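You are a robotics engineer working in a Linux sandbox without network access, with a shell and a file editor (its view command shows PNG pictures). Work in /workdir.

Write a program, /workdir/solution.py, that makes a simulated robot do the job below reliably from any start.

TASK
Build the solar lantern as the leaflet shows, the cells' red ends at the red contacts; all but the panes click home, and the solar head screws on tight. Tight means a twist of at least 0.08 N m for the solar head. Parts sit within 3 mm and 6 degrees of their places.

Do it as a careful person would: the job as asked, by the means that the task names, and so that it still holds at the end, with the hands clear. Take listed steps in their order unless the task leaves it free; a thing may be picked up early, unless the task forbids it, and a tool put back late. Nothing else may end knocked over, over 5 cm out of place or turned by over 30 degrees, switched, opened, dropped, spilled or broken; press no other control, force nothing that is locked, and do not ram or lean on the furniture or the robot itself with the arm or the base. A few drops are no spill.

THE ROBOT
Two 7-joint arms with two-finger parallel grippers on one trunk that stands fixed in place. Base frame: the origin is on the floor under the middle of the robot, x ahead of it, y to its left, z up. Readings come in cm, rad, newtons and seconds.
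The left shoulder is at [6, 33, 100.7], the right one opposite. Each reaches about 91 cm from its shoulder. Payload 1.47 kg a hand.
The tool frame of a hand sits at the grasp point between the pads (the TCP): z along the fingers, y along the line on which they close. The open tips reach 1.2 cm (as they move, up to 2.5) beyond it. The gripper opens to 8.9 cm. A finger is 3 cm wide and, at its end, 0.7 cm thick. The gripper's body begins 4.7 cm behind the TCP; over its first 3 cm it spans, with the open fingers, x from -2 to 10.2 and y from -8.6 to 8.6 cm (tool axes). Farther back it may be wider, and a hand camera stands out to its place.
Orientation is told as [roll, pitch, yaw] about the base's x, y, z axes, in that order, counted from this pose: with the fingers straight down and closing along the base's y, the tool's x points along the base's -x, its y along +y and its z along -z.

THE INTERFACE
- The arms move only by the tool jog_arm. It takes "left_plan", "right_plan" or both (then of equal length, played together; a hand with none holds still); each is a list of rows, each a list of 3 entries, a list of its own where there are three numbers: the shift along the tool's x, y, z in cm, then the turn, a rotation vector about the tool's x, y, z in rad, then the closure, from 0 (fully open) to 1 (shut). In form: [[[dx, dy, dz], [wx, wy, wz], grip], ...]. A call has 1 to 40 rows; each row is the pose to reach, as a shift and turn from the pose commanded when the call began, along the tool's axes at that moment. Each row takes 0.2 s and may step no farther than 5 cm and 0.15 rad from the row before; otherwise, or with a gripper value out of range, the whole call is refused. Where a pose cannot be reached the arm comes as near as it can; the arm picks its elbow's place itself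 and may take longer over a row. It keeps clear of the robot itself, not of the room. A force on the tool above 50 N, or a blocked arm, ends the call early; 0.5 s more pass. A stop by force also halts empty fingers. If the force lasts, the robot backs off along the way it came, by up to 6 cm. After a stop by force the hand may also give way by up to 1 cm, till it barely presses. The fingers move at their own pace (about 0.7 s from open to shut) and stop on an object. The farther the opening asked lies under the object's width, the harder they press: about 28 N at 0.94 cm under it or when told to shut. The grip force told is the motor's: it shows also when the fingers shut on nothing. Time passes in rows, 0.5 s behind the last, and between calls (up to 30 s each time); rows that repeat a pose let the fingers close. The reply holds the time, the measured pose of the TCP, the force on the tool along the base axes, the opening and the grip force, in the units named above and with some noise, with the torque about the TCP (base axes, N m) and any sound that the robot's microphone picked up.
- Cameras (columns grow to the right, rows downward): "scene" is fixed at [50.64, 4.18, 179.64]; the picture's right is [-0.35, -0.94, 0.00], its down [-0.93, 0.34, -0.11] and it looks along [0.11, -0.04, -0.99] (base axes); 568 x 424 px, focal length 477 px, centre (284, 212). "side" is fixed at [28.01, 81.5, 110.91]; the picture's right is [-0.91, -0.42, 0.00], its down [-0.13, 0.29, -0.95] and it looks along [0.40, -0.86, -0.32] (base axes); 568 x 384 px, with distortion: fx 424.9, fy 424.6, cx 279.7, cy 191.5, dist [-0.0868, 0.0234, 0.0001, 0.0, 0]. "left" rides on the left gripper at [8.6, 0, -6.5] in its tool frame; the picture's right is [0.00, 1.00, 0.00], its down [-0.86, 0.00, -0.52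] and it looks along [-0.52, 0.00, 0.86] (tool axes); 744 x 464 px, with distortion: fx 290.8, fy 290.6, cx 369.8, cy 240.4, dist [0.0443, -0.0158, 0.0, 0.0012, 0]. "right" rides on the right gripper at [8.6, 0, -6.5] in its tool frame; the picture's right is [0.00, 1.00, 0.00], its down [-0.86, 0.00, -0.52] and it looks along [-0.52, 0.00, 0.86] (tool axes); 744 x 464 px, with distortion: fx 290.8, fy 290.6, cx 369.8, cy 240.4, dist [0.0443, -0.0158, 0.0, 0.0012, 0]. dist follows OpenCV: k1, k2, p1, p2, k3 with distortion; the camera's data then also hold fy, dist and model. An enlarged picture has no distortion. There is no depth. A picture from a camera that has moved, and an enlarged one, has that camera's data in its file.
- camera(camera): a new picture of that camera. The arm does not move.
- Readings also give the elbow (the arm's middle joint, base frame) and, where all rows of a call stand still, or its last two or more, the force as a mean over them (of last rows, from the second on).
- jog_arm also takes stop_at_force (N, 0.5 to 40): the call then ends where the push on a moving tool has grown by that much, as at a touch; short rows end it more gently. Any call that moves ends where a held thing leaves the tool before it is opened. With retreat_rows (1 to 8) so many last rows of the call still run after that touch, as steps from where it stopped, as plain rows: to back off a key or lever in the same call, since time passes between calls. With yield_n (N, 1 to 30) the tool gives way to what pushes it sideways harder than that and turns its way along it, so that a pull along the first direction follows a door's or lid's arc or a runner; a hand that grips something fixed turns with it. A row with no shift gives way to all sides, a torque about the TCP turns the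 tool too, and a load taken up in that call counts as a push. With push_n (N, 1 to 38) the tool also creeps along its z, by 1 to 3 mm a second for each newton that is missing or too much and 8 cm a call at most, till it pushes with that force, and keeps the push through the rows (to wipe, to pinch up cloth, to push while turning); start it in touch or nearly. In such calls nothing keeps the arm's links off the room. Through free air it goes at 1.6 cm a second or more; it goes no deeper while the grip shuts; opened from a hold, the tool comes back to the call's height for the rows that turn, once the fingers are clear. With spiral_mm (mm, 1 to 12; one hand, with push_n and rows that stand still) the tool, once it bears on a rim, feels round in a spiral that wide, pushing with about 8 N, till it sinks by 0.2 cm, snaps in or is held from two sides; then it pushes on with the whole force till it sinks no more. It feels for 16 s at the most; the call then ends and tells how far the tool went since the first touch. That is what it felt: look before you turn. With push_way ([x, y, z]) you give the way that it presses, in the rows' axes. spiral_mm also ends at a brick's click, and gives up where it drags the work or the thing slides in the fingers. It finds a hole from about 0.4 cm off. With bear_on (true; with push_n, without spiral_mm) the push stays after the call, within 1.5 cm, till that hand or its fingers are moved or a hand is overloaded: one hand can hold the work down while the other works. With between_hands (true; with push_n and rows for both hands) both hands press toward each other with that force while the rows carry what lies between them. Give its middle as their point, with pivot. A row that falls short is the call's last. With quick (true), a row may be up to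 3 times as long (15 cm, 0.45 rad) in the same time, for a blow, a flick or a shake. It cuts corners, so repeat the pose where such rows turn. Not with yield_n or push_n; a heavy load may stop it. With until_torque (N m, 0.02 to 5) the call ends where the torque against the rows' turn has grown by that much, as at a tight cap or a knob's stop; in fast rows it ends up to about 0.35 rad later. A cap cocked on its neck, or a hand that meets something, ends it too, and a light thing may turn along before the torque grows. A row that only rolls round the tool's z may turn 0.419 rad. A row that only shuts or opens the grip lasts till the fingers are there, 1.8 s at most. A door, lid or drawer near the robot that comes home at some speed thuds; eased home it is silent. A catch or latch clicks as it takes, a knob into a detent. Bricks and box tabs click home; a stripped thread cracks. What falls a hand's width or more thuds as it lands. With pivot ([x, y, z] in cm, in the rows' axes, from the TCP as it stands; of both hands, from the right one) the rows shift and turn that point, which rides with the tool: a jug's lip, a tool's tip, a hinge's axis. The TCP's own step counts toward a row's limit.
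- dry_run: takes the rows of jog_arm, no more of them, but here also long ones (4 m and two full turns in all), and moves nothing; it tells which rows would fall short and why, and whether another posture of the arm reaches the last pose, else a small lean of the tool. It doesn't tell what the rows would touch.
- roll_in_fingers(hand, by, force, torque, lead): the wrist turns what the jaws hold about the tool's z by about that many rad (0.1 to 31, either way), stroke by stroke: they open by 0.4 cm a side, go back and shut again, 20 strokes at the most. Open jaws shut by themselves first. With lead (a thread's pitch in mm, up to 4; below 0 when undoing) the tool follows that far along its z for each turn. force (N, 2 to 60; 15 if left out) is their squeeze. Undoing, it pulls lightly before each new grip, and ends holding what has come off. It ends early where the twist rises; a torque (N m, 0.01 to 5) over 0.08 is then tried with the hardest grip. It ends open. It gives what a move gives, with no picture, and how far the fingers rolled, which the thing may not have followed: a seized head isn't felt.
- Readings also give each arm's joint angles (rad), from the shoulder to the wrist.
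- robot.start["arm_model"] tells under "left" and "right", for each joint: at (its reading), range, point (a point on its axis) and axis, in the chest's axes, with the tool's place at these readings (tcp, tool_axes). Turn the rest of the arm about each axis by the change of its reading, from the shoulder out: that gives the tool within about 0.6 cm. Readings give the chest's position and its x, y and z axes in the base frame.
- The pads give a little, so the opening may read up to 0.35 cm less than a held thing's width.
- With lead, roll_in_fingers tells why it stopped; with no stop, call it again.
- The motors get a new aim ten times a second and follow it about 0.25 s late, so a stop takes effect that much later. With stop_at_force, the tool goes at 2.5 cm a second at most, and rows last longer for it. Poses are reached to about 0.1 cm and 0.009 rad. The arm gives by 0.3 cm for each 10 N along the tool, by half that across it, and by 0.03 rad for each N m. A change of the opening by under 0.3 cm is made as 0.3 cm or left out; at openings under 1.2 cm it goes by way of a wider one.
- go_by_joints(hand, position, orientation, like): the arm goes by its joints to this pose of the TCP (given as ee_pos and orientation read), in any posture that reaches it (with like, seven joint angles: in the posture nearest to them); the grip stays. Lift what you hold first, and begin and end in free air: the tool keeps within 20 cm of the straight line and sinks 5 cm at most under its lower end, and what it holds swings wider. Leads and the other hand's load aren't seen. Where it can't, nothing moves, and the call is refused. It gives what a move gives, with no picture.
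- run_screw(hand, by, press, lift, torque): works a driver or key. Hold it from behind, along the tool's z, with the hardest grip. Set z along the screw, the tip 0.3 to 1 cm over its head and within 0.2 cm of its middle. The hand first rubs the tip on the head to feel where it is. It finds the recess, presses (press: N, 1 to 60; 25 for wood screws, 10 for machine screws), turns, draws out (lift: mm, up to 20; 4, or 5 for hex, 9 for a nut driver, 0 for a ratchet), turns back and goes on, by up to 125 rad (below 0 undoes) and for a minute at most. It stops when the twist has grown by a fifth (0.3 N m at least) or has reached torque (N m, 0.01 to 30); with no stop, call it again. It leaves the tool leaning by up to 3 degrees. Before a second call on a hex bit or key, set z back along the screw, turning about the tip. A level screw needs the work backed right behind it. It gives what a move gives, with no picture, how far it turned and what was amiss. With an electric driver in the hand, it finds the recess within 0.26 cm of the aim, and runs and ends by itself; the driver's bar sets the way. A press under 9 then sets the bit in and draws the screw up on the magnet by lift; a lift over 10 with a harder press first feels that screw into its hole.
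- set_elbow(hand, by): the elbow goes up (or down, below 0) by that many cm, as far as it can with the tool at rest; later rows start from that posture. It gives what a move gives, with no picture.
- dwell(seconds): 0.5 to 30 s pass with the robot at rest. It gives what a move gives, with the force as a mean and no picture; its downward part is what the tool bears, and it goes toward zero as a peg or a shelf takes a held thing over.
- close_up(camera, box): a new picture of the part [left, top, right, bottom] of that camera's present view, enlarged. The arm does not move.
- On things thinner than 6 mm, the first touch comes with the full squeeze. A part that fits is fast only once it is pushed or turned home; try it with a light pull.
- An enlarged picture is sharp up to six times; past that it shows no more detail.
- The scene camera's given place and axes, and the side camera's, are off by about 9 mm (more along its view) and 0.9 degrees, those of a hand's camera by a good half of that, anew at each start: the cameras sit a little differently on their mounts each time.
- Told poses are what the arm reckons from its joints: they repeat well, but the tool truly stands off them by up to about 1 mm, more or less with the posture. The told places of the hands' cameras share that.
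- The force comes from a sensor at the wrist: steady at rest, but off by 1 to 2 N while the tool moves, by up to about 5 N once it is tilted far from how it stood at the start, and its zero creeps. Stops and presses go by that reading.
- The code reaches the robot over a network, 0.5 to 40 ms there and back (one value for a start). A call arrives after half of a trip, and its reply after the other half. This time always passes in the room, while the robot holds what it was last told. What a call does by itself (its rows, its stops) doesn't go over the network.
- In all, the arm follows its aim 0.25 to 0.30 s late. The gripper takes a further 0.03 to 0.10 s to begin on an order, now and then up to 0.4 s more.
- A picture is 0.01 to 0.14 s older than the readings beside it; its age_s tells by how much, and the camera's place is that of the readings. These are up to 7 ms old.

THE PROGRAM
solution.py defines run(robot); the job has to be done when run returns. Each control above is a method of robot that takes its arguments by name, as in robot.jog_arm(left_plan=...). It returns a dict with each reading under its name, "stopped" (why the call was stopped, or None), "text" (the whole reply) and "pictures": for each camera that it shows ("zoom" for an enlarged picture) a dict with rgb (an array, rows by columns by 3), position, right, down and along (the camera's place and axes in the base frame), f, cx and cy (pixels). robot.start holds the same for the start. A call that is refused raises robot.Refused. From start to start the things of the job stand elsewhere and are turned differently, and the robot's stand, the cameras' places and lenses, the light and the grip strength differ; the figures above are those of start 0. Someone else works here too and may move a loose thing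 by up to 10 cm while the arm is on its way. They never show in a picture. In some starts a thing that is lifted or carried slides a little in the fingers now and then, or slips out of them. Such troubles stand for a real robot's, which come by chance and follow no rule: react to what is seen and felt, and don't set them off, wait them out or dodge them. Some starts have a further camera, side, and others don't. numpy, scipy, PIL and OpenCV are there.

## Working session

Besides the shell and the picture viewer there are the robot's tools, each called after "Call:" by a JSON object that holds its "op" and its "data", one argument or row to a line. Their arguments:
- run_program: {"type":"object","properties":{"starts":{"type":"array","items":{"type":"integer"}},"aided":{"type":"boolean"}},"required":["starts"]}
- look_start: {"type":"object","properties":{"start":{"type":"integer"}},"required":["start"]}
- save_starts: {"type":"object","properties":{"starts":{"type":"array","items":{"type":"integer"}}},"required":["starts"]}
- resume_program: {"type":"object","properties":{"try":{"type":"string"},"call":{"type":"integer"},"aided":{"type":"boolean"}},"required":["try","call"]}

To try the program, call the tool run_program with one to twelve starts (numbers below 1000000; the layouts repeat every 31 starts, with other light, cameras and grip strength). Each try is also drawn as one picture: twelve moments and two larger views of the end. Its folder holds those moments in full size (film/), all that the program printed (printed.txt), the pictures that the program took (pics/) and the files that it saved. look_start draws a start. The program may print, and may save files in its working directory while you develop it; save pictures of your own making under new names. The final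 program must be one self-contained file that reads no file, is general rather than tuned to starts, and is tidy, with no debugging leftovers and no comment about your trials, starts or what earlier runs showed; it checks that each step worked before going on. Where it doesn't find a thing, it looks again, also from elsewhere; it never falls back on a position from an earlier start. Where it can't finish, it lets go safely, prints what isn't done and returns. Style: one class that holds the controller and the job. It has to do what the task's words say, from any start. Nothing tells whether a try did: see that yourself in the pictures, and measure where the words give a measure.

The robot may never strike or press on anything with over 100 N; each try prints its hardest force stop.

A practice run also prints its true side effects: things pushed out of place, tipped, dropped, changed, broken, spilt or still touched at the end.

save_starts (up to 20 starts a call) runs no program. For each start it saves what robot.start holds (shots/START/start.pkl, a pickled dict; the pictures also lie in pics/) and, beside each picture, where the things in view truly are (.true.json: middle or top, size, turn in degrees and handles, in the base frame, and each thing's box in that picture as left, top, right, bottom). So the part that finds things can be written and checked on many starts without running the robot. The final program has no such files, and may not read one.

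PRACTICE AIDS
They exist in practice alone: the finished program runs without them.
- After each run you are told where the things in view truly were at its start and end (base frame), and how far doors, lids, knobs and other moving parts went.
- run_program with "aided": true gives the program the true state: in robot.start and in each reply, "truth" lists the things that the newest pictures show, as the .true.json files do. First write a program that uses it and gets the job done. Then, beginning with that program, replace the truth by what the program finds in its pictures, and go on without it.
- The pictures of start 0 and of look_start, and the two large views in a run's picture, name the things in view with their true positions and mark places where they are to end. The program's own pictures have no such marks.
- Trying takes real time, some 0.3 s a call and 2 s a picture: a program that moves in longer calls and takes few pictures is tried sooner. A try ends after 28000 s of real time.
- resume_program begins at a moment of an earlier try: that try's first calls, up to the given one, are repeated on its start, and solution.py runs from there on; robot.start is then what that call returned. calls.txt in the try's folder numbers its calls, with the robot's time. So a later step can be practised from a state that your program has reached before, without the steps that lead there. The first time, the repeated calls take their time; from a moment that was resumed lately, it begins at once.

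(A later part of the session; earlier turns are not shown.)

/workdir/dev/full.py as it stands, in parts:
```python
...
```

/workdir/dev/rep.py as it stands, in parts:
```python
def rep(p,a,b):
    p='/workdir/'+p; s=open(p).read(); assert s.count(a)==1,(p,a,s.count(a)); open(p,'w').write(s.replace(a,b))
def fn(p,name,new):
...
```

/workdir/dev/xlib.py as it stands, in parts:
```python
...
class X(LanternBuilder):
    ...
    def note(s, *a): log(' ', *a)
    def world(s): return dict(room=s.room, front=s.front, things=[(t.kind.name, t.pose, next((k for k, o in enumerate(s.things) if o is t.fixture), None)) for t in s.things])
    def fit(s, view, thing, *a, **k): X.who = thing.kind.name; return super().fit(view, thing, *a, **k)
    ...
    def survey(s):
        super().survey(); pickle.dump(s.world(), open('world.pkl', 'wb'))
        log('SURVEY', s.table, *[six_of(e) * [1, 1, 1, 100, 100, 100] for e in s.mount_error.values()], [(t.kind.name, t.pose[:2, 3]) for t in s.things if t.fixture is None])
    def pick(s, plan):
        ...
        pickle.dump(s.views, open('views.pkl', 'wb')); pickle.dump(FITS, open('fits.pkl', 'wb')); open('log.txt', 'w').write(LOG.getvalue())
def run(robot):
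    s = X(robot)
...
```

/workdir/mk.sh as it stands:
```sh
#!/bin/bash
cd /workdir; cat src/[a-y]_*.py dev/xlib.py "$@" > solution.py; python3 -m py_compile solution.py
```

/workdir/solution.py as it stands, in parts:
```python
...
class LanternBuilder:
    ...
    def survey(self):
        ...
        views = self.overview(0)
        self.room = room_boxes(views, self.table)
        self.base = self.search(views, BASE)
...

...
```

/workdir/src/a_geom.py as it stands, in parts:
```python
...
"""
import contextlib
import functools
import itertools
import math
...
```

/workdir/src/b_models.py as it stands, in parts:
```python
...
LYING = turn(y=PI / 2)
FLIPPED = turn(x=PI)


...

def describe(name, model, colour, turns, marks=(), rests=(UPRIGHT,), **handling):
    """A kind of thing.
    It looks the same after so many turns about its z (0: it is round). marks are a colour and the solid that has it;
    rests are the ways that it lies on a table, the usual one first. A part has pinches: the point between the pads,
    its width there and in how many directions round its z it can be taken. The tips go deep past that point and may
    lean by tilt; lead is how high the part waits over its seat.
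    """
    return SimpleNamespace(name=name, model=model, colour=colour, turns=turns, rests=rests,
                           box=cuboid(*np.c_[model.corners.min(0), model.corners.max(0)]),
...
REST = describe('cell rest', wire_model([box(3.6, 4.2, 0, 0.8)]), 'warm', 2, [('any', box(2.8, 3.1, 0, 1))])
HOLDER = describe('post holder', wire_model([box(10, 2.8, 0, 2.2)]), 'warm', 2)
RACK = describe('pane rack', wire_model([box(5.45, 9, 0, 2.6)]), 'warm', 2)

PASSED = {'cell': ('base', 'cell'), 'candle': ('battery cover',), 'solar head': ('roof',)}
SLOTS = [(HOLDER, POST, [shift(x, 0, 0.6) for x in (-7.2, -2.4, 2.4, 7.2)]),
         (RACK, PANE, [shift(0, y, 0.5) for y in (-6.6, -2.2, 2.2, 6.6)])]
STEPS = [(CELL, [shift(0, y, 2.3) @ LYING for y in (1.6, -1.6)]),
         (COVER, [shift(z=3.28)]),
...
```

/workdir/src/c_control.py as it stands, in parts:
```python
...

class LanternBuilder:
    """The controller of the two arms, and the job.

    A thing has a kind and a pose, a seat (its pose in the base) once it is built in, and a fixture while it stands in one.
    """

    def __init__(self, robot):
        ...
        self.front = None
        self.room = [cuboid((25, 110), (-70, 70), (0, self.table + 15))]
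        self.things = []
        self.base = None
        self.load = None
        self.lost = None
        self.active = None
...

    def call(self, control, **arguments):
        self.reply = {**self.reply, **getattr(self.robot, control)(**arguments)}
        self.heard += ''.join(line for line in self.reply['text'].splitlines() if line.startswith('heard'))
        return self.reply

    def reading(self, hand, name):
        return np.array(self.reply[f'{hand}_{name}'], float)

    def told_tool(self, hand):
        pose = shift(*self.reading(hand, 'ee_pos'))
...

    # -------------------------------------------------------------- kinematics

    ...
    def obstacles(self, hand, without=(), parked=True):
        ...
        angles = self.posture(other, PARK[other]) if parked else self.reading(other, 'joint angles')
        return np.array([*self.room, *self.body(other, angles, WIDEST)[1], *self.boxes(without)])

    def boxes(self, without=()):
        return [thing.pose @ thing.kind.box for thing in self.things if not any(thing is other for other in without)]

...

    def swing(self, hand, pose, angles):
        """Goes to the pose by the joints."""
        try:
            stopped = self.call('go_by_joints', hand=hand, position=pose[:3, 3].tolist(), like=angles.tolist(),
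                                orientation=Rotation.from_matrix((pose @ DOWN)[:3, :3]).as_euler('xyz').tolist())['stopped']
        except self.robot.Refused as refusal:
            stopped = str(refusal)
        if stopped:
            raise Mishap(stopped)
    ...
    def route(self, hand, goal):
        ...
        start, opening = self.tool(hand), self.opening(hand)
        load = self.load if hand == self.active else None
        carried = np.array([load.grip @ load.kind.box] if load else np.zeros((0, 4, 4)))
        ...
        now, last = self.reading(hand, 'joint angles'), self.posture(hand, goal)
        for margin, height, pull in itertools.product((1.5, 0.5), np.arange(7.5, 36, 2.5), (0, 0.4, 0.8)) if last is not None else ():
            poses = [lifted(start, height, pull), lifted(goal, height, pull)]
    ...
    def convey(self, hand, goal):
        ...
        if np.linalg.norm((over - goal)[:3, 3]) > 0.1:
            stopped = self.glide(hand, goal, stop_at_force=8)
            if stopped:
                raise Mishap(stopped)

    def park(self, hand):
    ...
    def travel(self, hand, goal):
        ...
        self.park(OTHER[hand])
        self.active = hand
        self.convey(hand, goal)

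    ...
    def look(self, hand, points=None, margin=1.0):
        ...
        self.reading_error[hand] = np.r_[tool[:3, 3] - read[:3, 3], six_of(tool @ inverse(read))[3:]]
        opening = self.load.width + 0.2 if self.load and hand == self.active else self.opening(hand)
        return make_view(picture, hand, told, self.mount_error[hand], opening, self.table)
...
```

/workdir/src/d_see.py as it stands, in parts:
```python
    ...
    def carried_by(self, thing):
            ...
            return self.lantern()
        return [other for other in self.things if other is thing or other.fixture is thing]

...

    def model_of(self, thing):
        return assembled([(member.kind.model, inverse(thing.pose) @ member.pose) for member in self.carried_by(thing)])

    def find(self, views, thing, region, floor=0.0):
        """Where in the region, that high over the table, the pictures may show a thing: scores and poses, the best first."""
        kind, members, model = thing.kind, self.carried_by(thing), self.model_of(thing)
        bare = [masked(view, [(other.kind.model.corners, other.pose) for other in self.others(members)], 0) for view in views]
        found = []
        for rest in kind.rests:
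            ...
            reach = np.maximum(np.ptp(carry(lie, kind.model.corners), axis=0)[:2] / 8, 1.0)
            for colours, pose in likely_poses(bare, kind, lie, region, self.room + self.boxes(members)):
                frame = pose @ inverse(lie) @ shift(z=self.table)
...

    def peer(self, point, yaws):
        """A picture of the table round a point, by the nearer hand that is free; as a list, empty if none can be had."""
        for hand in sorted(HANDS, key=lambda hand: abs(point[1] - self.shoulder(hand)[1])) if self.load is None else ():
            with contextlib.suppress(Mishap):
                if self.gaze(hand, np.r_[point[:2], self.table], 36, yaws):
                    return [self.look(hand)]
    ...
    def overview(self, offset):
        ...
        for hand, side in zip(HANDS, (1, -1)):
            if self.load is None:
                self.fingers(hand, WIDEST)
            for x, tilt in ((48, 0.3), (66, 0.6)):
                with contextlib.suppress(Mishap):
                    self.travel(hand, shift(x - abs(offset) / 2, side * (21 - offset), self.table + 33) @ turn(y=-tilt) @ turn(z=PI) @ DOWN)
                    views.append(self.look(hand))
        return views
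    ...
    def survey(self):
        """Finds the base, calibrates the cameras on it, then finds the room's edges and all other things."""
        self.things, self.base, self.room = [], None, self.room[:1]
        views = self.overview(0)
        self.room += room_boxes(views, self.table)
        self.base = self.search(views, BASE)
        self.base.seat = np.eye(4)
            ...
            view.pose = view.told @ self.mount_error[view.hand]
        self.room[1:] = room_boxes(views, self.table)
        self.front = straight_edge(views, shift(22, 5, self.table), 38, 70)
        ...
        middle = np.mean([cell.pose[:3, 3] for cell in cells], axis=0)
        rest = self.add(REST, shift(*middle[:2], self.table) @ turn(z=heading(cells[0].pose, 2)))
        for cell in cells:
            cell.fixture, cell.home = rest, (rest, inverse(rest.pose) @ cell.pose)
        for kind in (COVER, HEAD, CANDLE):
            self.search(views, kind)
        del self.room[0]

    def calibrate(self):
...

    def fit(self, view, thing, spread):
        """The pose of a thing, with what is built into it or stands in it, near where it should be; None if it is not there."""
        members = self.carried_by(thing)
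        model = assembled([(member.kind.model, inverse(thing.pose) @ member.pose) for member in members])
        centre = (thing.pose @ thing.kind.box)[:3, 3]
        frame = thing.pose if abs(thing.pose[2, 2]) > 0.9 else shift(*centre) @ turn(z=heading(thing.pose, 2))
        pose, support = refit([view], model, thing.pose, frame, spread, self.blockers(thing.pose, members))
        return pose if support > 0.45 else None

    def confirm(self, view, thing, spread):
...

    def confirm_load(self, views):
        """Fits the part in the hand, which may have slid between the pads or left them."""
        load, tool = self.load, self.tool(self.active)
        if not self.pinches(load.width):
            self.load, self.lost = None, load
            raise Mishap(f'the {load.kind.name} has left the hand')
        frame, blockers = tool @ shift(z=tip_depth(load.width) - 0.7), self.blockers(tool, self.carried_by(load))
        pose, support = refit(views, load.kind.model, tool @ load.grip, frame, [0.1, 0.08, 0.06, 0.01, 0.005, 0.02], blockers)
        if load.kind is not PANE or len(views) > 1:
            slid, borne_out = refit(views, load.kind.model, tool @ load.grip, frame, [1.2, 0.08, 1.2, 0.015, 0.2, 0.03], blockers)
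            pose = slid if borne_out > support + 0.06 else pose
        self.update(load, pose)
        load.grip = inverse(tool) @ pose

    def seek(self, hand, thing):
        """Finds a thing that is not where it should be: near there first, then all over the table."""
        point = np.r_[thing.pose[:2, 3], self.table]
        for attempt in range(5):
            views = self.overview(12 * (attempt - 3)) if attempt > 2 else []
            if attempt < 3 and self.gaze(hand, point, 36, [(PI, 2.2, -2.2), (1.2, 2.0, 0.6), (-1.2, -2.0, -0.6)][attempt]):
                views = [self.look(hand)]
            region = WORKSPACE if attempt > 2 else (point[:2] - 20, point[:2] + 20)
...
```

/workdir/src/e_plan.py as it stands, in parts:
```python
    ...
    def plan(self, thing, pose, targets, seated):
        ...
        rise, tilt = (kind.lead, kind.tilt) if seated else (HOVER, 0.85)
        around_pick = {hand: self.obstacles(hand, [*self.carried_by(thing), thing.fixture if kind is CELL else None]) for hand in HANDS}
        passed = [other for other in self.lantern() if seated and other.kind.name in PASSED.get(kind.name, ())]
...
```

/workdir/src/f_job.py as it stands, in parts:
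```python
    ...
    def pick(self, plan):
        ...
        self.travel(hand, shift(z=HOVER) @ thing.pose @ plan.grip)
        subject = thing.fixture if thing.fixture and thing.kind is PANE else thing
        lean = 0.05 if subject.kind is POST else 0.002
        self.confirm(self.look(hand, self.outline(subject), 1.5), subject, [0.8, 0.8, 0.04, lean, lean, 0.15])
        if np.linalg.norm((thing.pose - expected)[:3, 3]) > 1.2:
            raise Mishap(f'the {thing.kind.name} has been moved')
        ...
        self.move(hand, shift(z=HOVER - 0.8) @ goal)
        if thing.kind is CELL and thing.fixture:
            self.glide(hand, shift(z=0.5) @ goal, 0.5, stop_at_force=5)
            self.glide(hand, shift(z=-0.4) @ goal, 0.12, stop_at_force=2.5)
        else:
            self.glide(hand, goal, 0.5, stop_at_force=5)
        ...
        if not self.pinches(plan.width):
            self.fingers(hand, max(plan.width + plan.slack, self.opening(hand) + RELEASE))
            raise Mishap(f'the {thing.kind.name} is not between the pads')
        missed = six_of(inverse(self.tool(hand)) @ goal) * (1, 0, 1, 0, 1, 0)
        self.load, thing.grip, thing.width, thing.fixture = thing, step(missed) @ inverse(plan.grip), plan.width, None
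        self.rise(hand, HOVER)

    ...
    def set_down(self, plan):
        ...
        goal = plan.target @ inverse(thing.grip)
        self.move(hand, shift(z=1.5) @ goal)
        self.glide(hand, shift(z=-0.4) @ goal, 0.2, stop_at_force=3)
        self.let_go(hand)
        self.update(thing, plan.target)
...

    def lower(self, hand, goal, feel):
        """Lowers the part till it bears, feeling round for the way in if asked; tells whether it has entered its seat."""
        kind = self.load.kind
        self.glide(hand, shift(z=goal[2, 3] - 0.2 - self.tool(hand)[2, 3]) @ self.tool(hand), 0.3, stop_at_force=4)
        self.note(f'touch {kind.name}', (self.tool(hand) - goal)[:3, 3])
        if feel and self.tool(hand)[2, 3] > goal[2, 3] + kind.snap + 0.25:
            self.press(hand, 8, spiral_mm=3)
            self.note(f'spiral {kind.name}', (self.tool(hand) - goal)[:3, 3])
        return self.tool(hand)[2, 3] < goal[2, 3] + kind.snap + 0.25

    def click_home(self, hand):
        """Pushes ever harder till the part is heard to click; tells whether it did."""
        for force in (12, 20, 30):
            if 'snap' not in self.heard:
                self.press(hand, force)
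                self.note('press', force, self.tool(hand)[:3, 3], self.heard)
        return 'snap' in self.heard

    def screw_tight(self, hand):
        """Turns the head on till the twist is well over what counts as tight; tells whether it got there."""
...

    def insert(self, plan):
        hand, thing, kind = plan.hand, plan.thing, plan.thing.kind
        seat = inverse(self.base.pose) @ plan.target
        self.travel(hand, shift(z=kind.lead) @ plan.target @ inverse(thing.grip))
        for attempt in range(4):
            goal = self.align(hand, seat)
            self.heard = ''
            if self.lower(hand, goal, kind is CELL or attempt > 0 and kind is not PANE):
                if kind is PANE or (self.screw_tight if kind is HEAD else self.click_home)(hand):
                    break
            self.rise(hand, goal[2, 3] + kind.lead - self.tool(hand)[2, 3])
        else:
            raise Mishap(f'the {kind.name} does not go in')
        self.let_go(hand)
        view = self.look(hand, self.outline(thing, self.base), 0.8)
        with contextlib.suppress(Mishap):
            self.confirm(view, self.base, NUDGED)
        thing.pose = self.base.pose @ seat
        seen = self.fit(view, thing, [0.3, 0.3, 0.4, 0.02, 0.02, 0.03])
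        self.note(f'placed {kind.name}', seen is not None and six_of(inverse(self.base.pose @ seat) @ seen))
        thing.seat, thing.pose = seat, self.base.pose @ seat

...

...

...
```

```bash
cd /workdir && python3 - <<'EOF'
import sys; sys.path.insert(0,'dev')
from rep import *
P='src/b_models.py'
rep(P,"FLIPPED = turn(x=PI)\n","")
rep(P,'''def describe(name, model, colour, turns, marks=(), rests=(UPRIGHT,), **handling):''','''def fixture_model(half_x, half_y, height, slots, slot_size):
    """A wooden block with slots in its top."""
    return wire_model([box(half_x, half_y, 0, height)], [closed(block([(*slot_size, height + 0.002)], *slot[:2, 3])) for slot in slots])


def describe(name, model, colour, turns, marks=(), rests=(UPRIGHT,), slots=(), **handling):''')
rep(P,"    rests are the ways that it lies on a table, the usual one first. A part has pinches: the point between the pads,\n    its width there and in how many directions round its z it can be taken. The tips go deep past that point and may\n    lean by tilt; lead is how high the part waits over its seat.",
"    rests are the ways that it lies on a table, the usual one first. A fixture holds parts in its slots. A part has\n    pinches: the point between the pads, its width there and in how many directions round its z it can be taken. The\n    tips go deep past that point and may lean by tilt. The part waits lead over its seat, and bears snap over it\n    before it clicks home.")
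rep(P,"turns=turns, rests=rests,","turns=turns, rests=rests, slots=slots,")
rep(P,'''HOLDER = describe('post holder', wire_model([box(10, 2.8, 0, 2.2)]), 'warm', 2)
RACK = describe('pane rack', wire_model([box(5.45, 9, 0, 2.6)]), 'warm', 2)
''','''POST_SLOTS = [shift(x, 0, 0.6) for x in (-7.2, -2.4, 2.4, 7.2)]
PANE_SLOTS = [shift(0, y, 0.5) for y in (-6.6, -2.2, 2.2, 6.6)]
HOLDER = describe('post holder', fixture_model(10, 2.8, 2.2, POST_SLOTS, (0.57, 0.57)), 'warm', 2, slots=POST_SLOTS, holds=POST)
RACK = describe('pane rack', fixture_model(5.45, 8.91, 2.57, PANE_SLOTS, (4.24, 0.22)), 'warm', 2, slots=PANE_SLOTS, holds=PANE)
''')
rep(P,'''SLOTS = [(HOLDER, POST, [shift(x, 0, 0.6) for x in (-7.2, -2.4, 2.4, 7.2)]),
         (RACK, PANE, [shift(0, y, 0.5) for y in (-6.6, -2.2, 2.2, 6.6)])]
''','')
P='src/c_control.py'
rep(P,'''class LanternBuilder:
    """The controller of the two arms, and the job.

    A thing has a kind and a pose, a seat (its pose in the base) once it is built in, and a fixture while it stands in one.
    """
''','''@dataclasses.dataclass(eq=False)
class Thing:
    """Something on the table or in a hand."""
    kind: SimpleNamespace
    pose: np.ndarray
    home: 'Thing' = None  # the fixture that it came in
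    stowed: bool = False  # whether it is in that fixture
    seat: np.ndarray = None  # its pose in the base, once it is built in
    grip: np.ndarray = None  # its pose in the tool, while it is held
    width: float = None  # its width between the pads


class LanternBuilder:
    """The controller of the two arms, and the job."""
''')
rep('src/a_geom.py',"import contextlib\n","import contextlib\nimport dataclasses\n")
rep(P,'''        self.room = [cuboid((25, 110), (-70, 70), (0, self.table + 15))]
''','''        self.room = []
        self.unknown = [cuboid((25, 110), (-70, 70), (0, self.table + 15))]
''')
rep(P,'''        self.heard = \'\'
''','''        self.pad_offsets = {hand: [0.0] for hand in HANDS}
        self.heard = \'\'
''')
rep(P,"np.array([*self.room, *self.body(other","np.array([*self.room, *self.unknown, *self.body(other")
rep(P,"for thing in self.things if not any(thing is other for other in without)]","for thing in self.others(without)]")
rep(P,"np.arange(7.5, 36, 2.5), (0, 0.4, 0.8))","np.arange(7.5, 48, 2.5), (0, 0.4, 0.8))")
P='src/d_see.py'
fn(P,'add','''
    def add(self, kind, pose=UPRIGHT, home=None):
        self.things.append(Thing(kind, pose, home, home is not None))
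        return self.things[-1]
''')
rep(P,"if other is thing or other.fixture is thing]","if other is thing or other.stowed and other.home is thing]")
rep(P,'''    def model_of(self, thing):
        return assembled([(member.kind.model, inverse(thing.pose) @ member.pose) for member in self.carried_by(thing)])
''','''    def model_of(self, members):
        """One wire model of several things, in the frame of the first."""
        return assembled([(member.kind.model, inverse(members[0].pose) @ member.pose) for member in members])
''')
rep(P,'''        kind, members, model = thing.kind, self.carried_by(thing), self.model_of(thing)
        bare = [masked(view, [(other.kind.model.corners, other.pose) for other in self.others(members)], 0) for view in views]
''','''        kind, members = thing.kind, self.carried_by(thing)
        model, obstacles = self.model_of(members), self.others(members + [thing.home] * (kind is CELL))
        bare = [masked(view, [(other.kind.model.corners, other.pose) for other in obstacles], 0) for view in views]
''')
rep(P,"self.room + self.boxes(members)):","self.room + [other.pose @ other.kind.box for other in obstacles]):")
rep(P,'''        self.things, self.base, self.room = [], None, self.room[:1]
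        views = self.overview(0)
        self.room += room_boxes(views, self.table)
''','''        self.things = []
        views = self.overview(0)
        self.room = room_boxes(views, self.table)
''')
rep(P,"self.room[1:] = room_boxes","self.room = room_boxes")
rep(P,"        del self.room[0]\n","        self.unknown = []\n")
rep(P,'''        rest = self.add(REST, shift(*middle[:2], self.table) @ turn(z=heading(cells[0].pose, 2)))
        for cell in cells:
            cell.fixture, cell.home = rest, (rest, inverse(rest.pose) @ cell.pose)
''','''        rest = self.add(REST, shift(*middle[:2], self.table) @ turn(z=heading(cells[0].pose, 2)))
        for cell in cells:
            cell.home = rest
''')
fn(P,'fit','''
    def fit(self, view, thing, spread):
        """The pose of a thing, with what is built into it, near where it should be; None if it is not there."""
        members = self.lantern() if thing is self.base else [thing]
        centre = (thing.pose @ thing.kind.box)[:3, 3]
        frame = thing.pose if abs(thing.pose[2, 2]) > 0.9 else shift(*centre) @ turn(z=heading(thing.pose, 2))
        pose, support = refit([view], self.model_of(members), thing.pose, frame, spread, self.blockers(thing.pose, members))
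        return pose if support > 0.45 else None
''')
fn(P,'confirm_load','''
    def confirm_load(self, views):
        """Fits the part in the hand, which may have slid between the pads or left them.

        Across the pads a pane shows too little of itself; there it lies where the hand's other parts were seen to lie.
        """
        load, tool = self.load, self.tool(self.active)
        if not self.pinches(load.width):
            self.load, self.lost = None, load
            raise Mishap(f'the {load.kind.name} has left the hand')
        frame, blockers = tool @ shift(z=tip_depth(load.width) - 0.7), self.blockers(tool, self.carried_by(load))
        across = np.array([1, 0.001, 1, 0.001, 1, 0.001] if load.kind is PANE else [1] * 6)
        pose, support = refit(views, load.kind.model, tool @ load.grip, frame, across * [0.1, 0.08, 0.06, 0.01, 0.005, 0.02], blockers)
        if load.kind is not PANE or len(views) > 1:
            slid, borne_out = refit(views, load.kind.model, tool @ load.grip, frame, across * [1.2, 0.08, 1.2, 0.015, 0.2, 0.03], blockers)
            pose = slid if borne_out > support + 0.06 else pose
        self.update(load, pose)
        load.grip = inverse(tool) @ pose
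        if load.kind in (CELL, COVER, POST):
            self.pad_offsets[self.active].append(load.grip[1, 3])
''')
fn(P,'seek','''
    def back_home(self, views, thing):
        """Tells whether the pictures show a post or a pane standing in a free slot of its fixture, and puts it there."""
        home = thing.home
        if home is None or not home.kind.slots:
            return False
        filled = [other.pose[:3, 3] for other in self.carried_by(home)[1:] if other is not thing]
        free = [pose for pose in home.pose @ np.array(home.kind.slots) if all(np.linalg.norm(pose[:3, 3] - point) > 1 for point in filled)]
        pose, support = max((refit(views, thing.kind.model, pose, pose, [0.15, 0.15, 0.1, 0.04, 0.04, 0.03], self.blockers(pose, [thing]))
                             for pose in free), key=lambda fitted: fitted[1])
        self.note('back home', thing.kind.name, support)
        if support > 0.55:
            thing.pose, thing.stowed = pose, True
        return support > 0.55

    def seek(self, thing):
        """Finds a thing that is not where it should be: near there first, then all over the table."""
        point, floor = thing.pose[:2, 3], 0.25 * (thing.kind is CELL)
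        thing.stowed = False
        for yaws in (PI, 2.2, -2.2), (1.2, 2.0, 0.6), (-1.2, -2.0, -0.6):
            views = self.peer(point, yaws)
            if views and thing.home and thing.home.kind.slots:
                self.locate(views, thing.home, (point - 25, point + 25))
            if views and (self.back_home(views, thing) or self.locate(views, thing, (point - 20, point + 20), floor)):
                return
        if not any(self.locate(self.overview(offset), thing, WORKSPACE, floor) for offset in (0, 12)):
            raise Mishap(f'the {thing.kind.name} is not to be seen')
''')
P='src/e_plan.py'
rep(P,"thing.fixture if kind is CELL else None]","thing.home if kind is CELL else None]")
P='src/f_job.py'
rep(P,'''        subject = thing.fixture if thing.fixture and thing.kind is PANE else thing
        lean = 0.05 if subject.kind is POST else 0.002
        self.confirm(self.look(hand, self.outline(subject), 1.5), subject, [0.8, 0.8, 0.04, lean, lean, 0.15])
''','''        subject = thing.home if thing.stowed and thing.kind is PANE else thing
        lean = 0.05 if subject.kind is POST else 0.002
        self.confirm(self.look(hand, self.outline(subject), 1.5), subject, [0.8, 0.8, 0.3 if thing.kind is CELL else 0.04, lean, lean, 0.15])
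''')
rep(P,'''        if thing.kind is CELL and thing.fixture:
            self.glide(hand, shift(z=0.5) @ goal, 0.5, stop_at_force=5)
            self.glide(hand, shift(z=-0.4) @ goal, 0.12, stop_at_force=2.5)
''','''        if thing.kind is CELL and thing.pose[2, 3] > self.table + 0.95:
            self.glide(hand, shift(z=0.5) @ goal, 0.5, stop_at_force=5)
            self.glide(hand, shift(z=-0.4) @ goal, 0.12, stop_at_force=2.5)
''')
rep(P,'''        self.load, thing.grip, thing.width, thing.fixture = thing, step(missed) @ inverse(plan.grip), plan.width, None
''','''        missed[1] = np.median(self.pad_offsets[hand][-5:])
        self.load, thing.grip, thing.width, thing.stowed = thing, step(missed) @ inverse(plan.grip), plan.width, False
''')
rep(P,"self.seek(hand, self.lost)","self.seek(self.lost)")
rep('dev/xlib.py',"next((k for k, o in enumerate(s.things) if o is t.fixture), None))","next((k for k, o in enumerate(s.things) if o is t.home and t.stowed), None))")
rep('dev/xlib.py',"if t.fixture is None])","if not t.stowed])")
rep('dev/xlib.py',"    def confirm_load(","    def seek(s, t): log('  seek', t.kind.name, t.pose[:3, 3]); super().seek(t); log('  seek found', six_of(t.pose))\n    def confirm_load(")
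EOF
sed -n 1,25p src/f_job.py | grep -n fixture; grep -n "fixture" src/[c-f]*.py
```

```text
src/c_control.py:12:    home: 'Thing' = None  # the fixture that it came in
src/c_control.py:13:    stowed: bool = False  # whether it is in that fixture
src/d_see.py:195:        """Tells whether the pictures show a post or a pane standing in a free slot of its fixture, and puts it there."""
```

```bash
cd /workdir && python3 - <<'EOF'
import glob,re,collections,numpy as np
D=collections.defaultdict(list)
for f in glob.glob('runs/02[01]_*/log.txt'):
    L=open(f).read().splitlines()
    for i,l in enumerate(L):
        if l.startswith('  placed'):
            k=re.match(r'  placed ([a-z ]*?) ?(\[|False)',l).group(1); m=re.search(r'\[(.*)\]',l)
            D[k].append((np.array(m.group(1).split(),float) if m else np.full(6,np.nan),float(L[i-1].split()[-1]),float(L[i-2].split()[-1]) if 'fit base' in L[i-2] else np.nan))
for k,v in D.items():
    a=np.array([x[0] for x in v]); print(k,len(v),'max',np.nanmax(abs(a),0),'zmean',np.nanmean(a[:,2]).round(2),'supp',np.sort([x[1] for x in v])[:4],'base',np.sort([x[2] for x in v])[:3])
EOF
grep -h "touch pane" runs/02[01]_*/log.txt | awk '{print $(NF)}' | tr '\n' ' '; grep -h "roll" runs/021_*/log.txt | cut -c1-330; grep -h -B3 "roll" runs/021_start46/log.txt | cut -c1-150
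```

```text
cell 14 max [0.18 0.04 0.17 0.01 0.01 0.  ] zmean -0.01 supp [0.76 0.77 0.79 0.79] base [0.91 0.91 0.92]
battery cover 6 max [0.03 0.05 0.1  0.01 0.01 0.  ] zmean 0.06 supp [0.88 0.9  0.9  0.91] base [0.84 0.85 0.87]
candle 6 max [0.05 0.02 0.12 0.01 0.03 0.  ] zmean 0.07 supp [0.83 0.85 0.86 0.86] base [0.79 0.81 0.87]
post 24 max [0.03 0.05 0.09 0.01 0.   0.01] zmean 0.03 supp [0.81 0.82 0.83 0.83] base [0.7  0.76 0.78]
pane 24 max [0.12 0.18 0.48 0.02 0.01 0.01] zmean -0.06 supp [0.7  0.74 0.81 0.82] base [0.73 0.73 0.74]
roof 6 max [0.07 0.15 0.08 0.01 0.01 0.01] zmean 0.01 supp [0.77 0.82 0.83 0.84] base [0.86 0.94 0.94]
solar head 6 max [0.52 0.53 0.05 0.   0.   0.  ] zmean -0.03 supp [0.88 0.89 0.9  0.9 ] base [0.1  0.11 0.13]
] ] 0.02] -0.02] 0.07] 0.02] ] 0.01] 0.02] -0.01] -0.02] 0.01] -0.01] ] 0.02] 0.01] 0.01] -0.02] -0.02] 10.07] 10.03] 9.95] ] 9.96] ] 9.85] 9.92] -0.02] 0.02] -0.01] 0.01] ]     344 695s roll l [53.02 -8.91 95.08] F [-0.3  0.   0.5] w 6.76 j3 0.17 {'by': 20, 'lead': 4, 'torque': 0.15, 'force': 30} ['fingers rolled: 9.477', 'strokes: 6', 'stopped: the twist at the wrist rose to the torque asked for']
    363 709s roll l [57.01 -0.51 94.64] F [0.2 0.2 0.1] w 6.76 j3 0.12 {'by': 20, 'lead': 4, 'torque': 0.15, 'force': 30} ['fingers rolled: 9.442', 'strokes: 6', 'stopped: the twist at the wrist rose to the torque asked for']
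    469 898s roll l [57.07 -2.12 94.91] F [0.2 0.8 0.6] w 6.65 j3 0.17 {'by': 20, 'lead': 4, 'torque': 0.15, 'force': 30} ['fingers rolled: 9.111', 'strokes: 6', 'stopped: the twist at the wrist rose to the torque asked for']
    384 743s roll l [58.62 -3.57 94.54] F [0.9 0.4 0.3] w 6.64 j3 0.01 {'by': 20, 'lead': 4, 'torque': 0.15, 'force': 30} ['fingers rolled: 9.739', 'strokes: 6', 'stopped: the twist at the wrist rose to the torque asked for']
  align solar head [-0.07  0.01  0.1  -0.01  0.    0.  ]
    362 662s jog_ l [57.14 -0.66 95.15] F [0.4 0.1 0.6] w 5.36 j3 0.02 {'stop_at_force': 4} ['stopped in row 11 (left hand): touch']
  touch solar head [-0.01 -0.04  0.6 ]
    363 709s roll l [57.01 -0.51 94.64] F [0.2 0.2 0.1] w 6.76 j3 0.12 {'by': 20, 'lead': 4, 'torque': 0.15, 'force': 30} ['fingers rolled: 9.442', 's
```

```bash
cd /workdir && python3 - <<'EOF'
import sys; sys.path.insert(0,'dev')
from rep import *
P='src/c_control.py'
fn(P,'call','''
    def call(self, control, **arguments):
        try:
            self.reply = {**self.reply, **getattr(self.robot, control)(**arguments)}
        except self.robot.Refused as refusal:
            raise Mishap(str(refusal)) from refusal
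        self.heard += ''.join(line for line in self.reply['text'].splitlines() if line.startswith('heard'))
        return self.reply
''')
fn(P,'swing','''
    def swing(self, hand, pose, angles):
        """Goes to the pose by the joints."""
        stopped = self.call('go_by_joints', hand=hand, position=pose[:3, 3].tolist(), like=angles.tolist(),
                            orientation=Rotation.from_matrix((pose @ DOWN)[:3, :3]).as_euler('xyz').tolist())['stopped']
        if stopped:
            raise Mishap(stopped)
''')
fn(P,'move','''
    def move(self, hand, goal, pace=3.0, **options):
        stopped = self.glide(hand, goal, pace, **options)
        if stopped:
            raise Mishap(stopped)
''')
rep(P,'''            stopped = self.glide(hand, goal, stop_at_force=8)
            if stopped:
                raise Mishap(stopped)
''','''            self.move(hand, goal, stop_at_force=8)
''')
rep(P,'''        self.active = hand
        self.convey(hand, goal)''','''        if self.load is None:
            self.active = hand
        self.convey(hand, goal)''')
rep(P,"    width: float = None","    aim: np.ndarray = None  # the seat that it was last taken to\n    width: float = None")
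P='src/d_see.py'
fn(P,'back_home','''
    def lodged(self, views, thing):
        """Tells whether the pictures show a part in a free slot of its fixture or on the seat it was bound for, and puts it there."""
        slots = [thing.home.pose @ slot for slot in thing.home.kind.slots] if thing.home else []
        filled = [other.pose[:3, 3] for other in self.others([thing])]
        options = [(pose, [0.15, 0.15, 0.1, 0.04, 0.04, 0.03], True) for pose in slots if np.linalg.norm(filled - pose[:3, 3], axis=1).min() > 1]
        if thing.aim is not None:
            options.append((shift(z=thing.kind.snap) @ self.base.pose @ thing.aim, [0.6, 0.6, 0.6, 0.15, 0.15, 0.15], False))
        best = 0.6
        for pose, spread, stowed in options:
            pose, support = refit(views, thing.kind.model, pose, pose, spread, self.blockers(pose, [thing]))
            self.note('  lodged', thing.kind.name, stowed, support)
            if support > best:
                best, thing.pose, thing.stowed = support, pose, stowed
        return best > 0.6
''')
rep(P,"(self.back_home(views, thing) or self.locate(views, thing, (point - 20, point + 20), floor))","(self.locate(views, thing, (point - 20, point + 20), floor) or self.lodged(views, thing))")
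open('/workdir/'+P,'a').write('''
    def review(self):
        """Looks over the table, and finds again whatever has left its place."""
        views = self.overview(0)
        for thing in self.others([self.load, *self.lantern()[1:]]):
            members = self.carried_by(thing)
            support = fine_fit(views, self.model_of(members), thing.pose, thing.pose, [0.1] * 3 + [0.01] * 3, self.blockers(thing.pose, members))[1]
            self.note('  review', thing.kind.name, support)
            if support < 0.4 and not thing.stowed and thing.kind is not REST:
                self.locate(views, thing, WORKSPACE, 0.25 * (thing.kind is CELL))
''')
P='src/e_plan.py'
rep(P,'''        around_pick = {hand: self.obstacles(hand, [*self.carried_by(thing), thing.home if kind is CELL else None]) for hand in HANDS}
        passed = [other for other in self.lantern() if seated and other.kind.name in PASSED.get(kind.name, ())]
        around_target = {hand: self.obstacles(hand, self.carried_by(thing) + passed) for hand in HANDS}
''','''        passed = [other for other in self.lantern() if other.kind.name in PASSED.get(kind.name, ())]
        under = passed if np.linalg.norm((pose - self.base.pose)[:2, 3]) < 4 else [thing.home] * (kind is CELL)
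        around_pick = {hand: self.obstacles(hand, self.carried_by(thing) + under) for hand in HANDS}
        around_target = {hand: self.obstacles(hand, self.carried_by(thing) + passed * seated) for hand in HANDS}
''')
P='src/f_job.py'
rep(P,'''            self.fingers(hand, max(plan.width + plan.slack, self.opening(hand) + RELEASE))
''','''            self.fingers(hand, max(plan.width + plan.slack, self.opening(hand) + RELEASE))
            self.lost = thing
''')
rep(P,'''        self.move(hand, shift(z=1.5) @ goal)
        self.glide(hand, shift(z=-0.4) @ goal, 0.2, stop_at_force=3)
''','''        self.move(hand, shift(z=1.5) @ goal, 0.5, stop_at_force=5)
        self.glide(hand, shift(z=-0.4) @ goal, 0.2, stop_at_force=3)
''')
fn(P,'lower','''
    def lower(self, hand, goal, feel):
        """Lowers the part till it bears, feeling round for the way in if asked; tells whether it has entered its seat."""
        kind = self.load.kind

        def height():
            return self.tool(hand)[2, 3] - goal[2, 3]

        self.glide(hand, shift(z=-0.2 - height()) @ self.tool(hand), 0.3, stop_at_force=4)
        self.note(f'touch {kind.name}', (self.tool(hand) - goal)[:3, 3])
        self.check_grip()
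        if kind is PANE and 0.25 < height() < kind.lead - 2.5:
            self.glide(hand, shift(z=-0.2 - height()) @ self.tool(hand), 0.3, stop_at_force=10, yield_n=2)
            self.note(f'push {kind.name}', (self.tool(hand) - goal)[:3, 3])
        elif kind is not PANE and feel and height() > kind.snap + 0.25:
            self.press(hand, 8, spiral_mm=3)
            self.note(f'spiral {kind.name}', (self.tool(hand) - goal)[:3, 3])
        return height() < kind.snap + 0.25
''')
rep(P,"for force in (12, 20, 30):","for force in (12, 20, 30, 36):")
fn(P,'insert','''
    def insert(self, plan):
        hand, thing, kind = plan.hand, plan.thing, plan.thing.kind
        thing.aim = inverse(self.base.pose) @ plan.target
        self.travel(hand, shift(z=kind.lead) @ plan.target @ inverse(thing.grip))
        for attempt, aside in enumerate((0, 0, 0.15, -0.15)):
            goal = self.align(hand, thing.aim @ shift(y=aside * (kind is PANE)))
            self.heard = ''
            if self.lower(hand, goal, kind is CELL or attempt > 0):
                if kind is PANE or (self.screw_tight if kind is HEAD else self.click_home)(hand):
                    break
            self.rise(hand, goal[2, 3] + kind.lead - self.tool(hand)[2, 3])
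        else:
            raise Mishap(f'the {kind.name} does not go in')
        self.let_go(hand)
        self.check_seated(hand, thing)

    def check_seated(self, hand, thing):
        """Books a part as built in, unless a picture shows that it stands off its seat."""
        thing.pose = self.base.pose @ thing.aim
        view = self.look(hand, self.outline(thing, self.base), 0.8)
        with contextlib.suppress(Mishap):
            self.confirm(view, self.base, (1, 1, 0.08, 0.003, 0.003, 0.6) if thing.kind is HEAD else NUDGED)
        thing.pose, self.lost = self.base.pose @ thing.aim, None
        seen = self.fit(view, thing, [0.3, 0.3, 0.4, 0.02, 0.02, 0.03])
        self.note(f'placed {thing.kind.name}', seen is not None and six_of(inverse(thing.pose) @ seen))
        if seen is None or (seen - thing.pose)[2, 3] > 0.3:
            self.lost = thing
            raise Mishap(f'the {thing.kind.name} is not in its seat')
        thing.seat = thing.aim
''')
fn(P,'recover','''
    def recover(self, attempt):
        """After a mishap: lifts the hand clear, sees whether it still holds its part, and finds what has gone astray."""
        if self.active and self.tool(self.active)[2, 3] < self.table + 25:
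            self.rise(self.active, 3)
        if self.load:
            with contextlib.suppress(Mishap):
                self.confirm_load([self.look_at_load()])
        if self.lost:
            self.seek(self.lost)
            self.lost = None
        elif attempt > 1 and not self.unknown:
            self.review()
''')
rep(P,"self.recover()","self.recover(attempt)")
fn(P,'build','''
    def withdraw(self):
        """Lays down what the hand still holds, and takes both hands clear."""
        if self.load:
            with contextlib.suppress(Mishap):
                self.carry_out(self.detour(self.load))
        if self.load:
            self.glide(self.active, shift(z=self.table - self.tool(self.active)[2, 3]) @ self.tool(self.active), 1.0, stop_at_force=4)
            self.let_go(self.active)
        for hand in HANDS:
            try:
                self.park(hand)
            except Mishap:
                self.glide(hand, shift(z=8) @ self.tool(hand))

    def build(self):
        """Does the whole job, or as much of it as can be done, and says what is left."""
        left = [kind for kind, seats in STEPS for _ in seats]
        try:
            self.persist(self.survey)
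            self.persist(self.prepare_site)
            for kind, seats in STEPS:
                for seat in sorted(seats, key=lambda seat: -(self.base.pose @ seat)[0, 3]):
                    self.persist(self.fit_part, kind, seat)
                    left.remove(kind)
            print('The lantern is built.')
        except Mishap as mishap:
            print(f'Stopped: {mishap}. Not built in: {", ".join(kind.name for kind in left)}.')
        with contextlib.suppress(Mishap):
            self.withdraw()
''')
P='src/d_see.py'
rep(P,'''    def confirm_load(self, views):''','''    def check_grip(self):
        if not self.pinches(self.load.width):
            self.update(self.load, self.tool(self.active) @ self.load.grip)
            self.load, self.lost = None, self.load
            raise Mishap(f'the {self.lost.kind.name} has left the hand')

    def confirm_load(self, views):''')
rep(P,'''        load, tool = self.load, self.tool(self.active)
        if not self.pinches(load.width):
            self.load, self.lost = None, load
            raise Mishap(f'the {load.kind.name} has left the hand')
''','''        self.check_grip()
        load, tool = self.load, self.tool(self.active)
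''')
rep(P,"for hand in sorted(HANDS, key=lambda hand: abs(point[1] - self.shoulder(hand)[1])) if self.load is None else ():\n            with contextlib.suppress(Mishap):\n                if self.gaze(",
"for hand in sorted(HANDS, key=lambda hand: abs(point[1] - self.shoulder(hand)[1])):\n            with contextlib.suppress(Mishap):\n                if self.empty(hand) and self.gaze(")
rep(P,'''            if self.load is None:
                self.fingers(hand, WIDEST)
''','''            self.empty(hand)
''')
rep(P,'''    def peer(self''','''    def empty(self, hand):
        """Tells whether the hand is empty, and if so opens it out of its camera's way."""
        if self.load and hand == self.active:
            return False
        if self.closure[hand] > 0 and self.tool(hand)[2, 3] > self.table + 25:
            self.fingers(hand, WIDEST)
        return True

    def peer(self''')
rep('dev/xlib.py',"self.reply" if False else "def run(robot):","def run(robot):")
EOF
grep -n "def empty" -A8 src/d_see.py | head -12; ./mk.sh dev/full.py && echo ok
```

```text
49:    def empty(self, hand):
50-        """Tells whether the hand is empty, and if so opens it out of its camera's way."""
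51-        if self.load and hand == self.active:
52-            return False
53-        if self.closure[hand] > 0 and self.tool(hand)[2, 3] > self.table + 25:
54-            self.fingers(hand, WIDEST)
55-        return True
56-
57-    def peer(self, point, yaws):
ok
```

```bash
cd /workdir && python3 - <<'EOF'
import sys; sys.path.insert(0,'dev')
from rep import *
P='src/d_see.py'
fn(P,'empty','''
    def wide_view(self, hand):
        """A picture of all that the hand's camera sees, with the fingers out of the way if they are empty."""
        if self.closure[hand] > 0 and not self.holds(hand):
            self.fingers(hand, WIDEST)
        return self.look(hand)
''')
rep(P,"if self.empty(hand) and self.gaze(hand, np.r_[point[:2], self.table], 36, yaws):\n                    return [self.look(hand)]","if not self.holds(hand) and self.gaze(hand, np.r_[point[:2], self.table], 36, yaws):\n                    return [self.wide_view(hand)]")
rep(P,"            self.empty(hand)\n","")
rep(P,"views.append(self.look(hand))","views.append(self.wide_view(hand))")
P='src/c_control.py'
rep(P,'''    # -------------------------------------------------------------- kinematics''','''    def holds(self, hand):
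        return self.load is not None and hand == self.active

    # -------------------------------------------------------------- kinematics''')
rep(P,"load = self.load if hand == self.active else None","load = self.load if self.holds(hand) else None")
rep(P,"if self.load and hand == self.active else self.opening(hand)","if self.holds(hand) else self.opening(hand)")
P='src/f_job.py'
fn(P,'screw_tight','''
    def roll(self, hand, angle, **options):
        text = self.call('roll_in_fingers', hand=hand, by=angle, lead=math.copysign(4, angle), force=30, **options)['text']
        self.closure[hand] = 1 - self.opening(hand) / WIDEST
        return text

    def screw_tight(self, hand, goal):
        """Turns the head on till the twist is well over what counts as tight; takes it off again if it binds too early."""
        tight = any('rose to the torque' in self.roll(hand, 14, torque=0.15) for _ in range(2))
        if tight and self.tool(hand)[2, 3] < goal[2, 3] + 0.25:
            return True
        self.roll(hand, -14)
        self.fingers(hand, 0)
        return False
''')
rep(P,"if kind is PANE or (self.screw_tight if kind is HEAD else self.click_home)(hand):","if kind is PANE or (self.screw_tight(hand, goal) if kind is HEAD else self.click_home(hand)):")
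rep(P,'''        self.let_go(hand)
        self.check_seated(hand, thing)
''','''        self.let_go(hand)
        self.check_seated(hand, thing)
        thing.seat = thing.aim
''')
fn(P,'check_seated','''
    def check_seated(self, hand, thing):
        """Looks how the lantern stands now, and whether a part that gave no click is all the way in."""
        thing.pose = self.base.pose @ thing.aim
        view = self.look(hand, self.outline(thing, self.base), 0.8)
        lantern = self.fit(view, self.base, NUDGED)
        if lantern is not None:
            self.update(self.base, lantern)
        thing.pose = self.base.pose @ thing.aim
        seen = self.fit(view, thing, [0.8, 0.8, 0.4, 0.01, 0.01, 0.01] if thing.kind is HEAD else [0.3, 0.3, 0.4, 0.02, 0.02, 0.03])
        self.note(f'placed {thing.kind.name}', seen is not None and six_of(inverse(thing.pose) @ seen))
        if 'snap' not in self.heard and (seen is None or (seen - thing.pose)[2, 3] > 0.35):
            self.lost = thing
            raise Mishap(f'the {thing.kind.name} is not in its seat')
''')
EOF
sed -i 's/s.note(.*)//' /dev/null 2>/dev/null; cat >> dev/xlib.py <<'EOF'
EOF
./mk.sh dev/full.py && echo ok
```

```text
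ok
```

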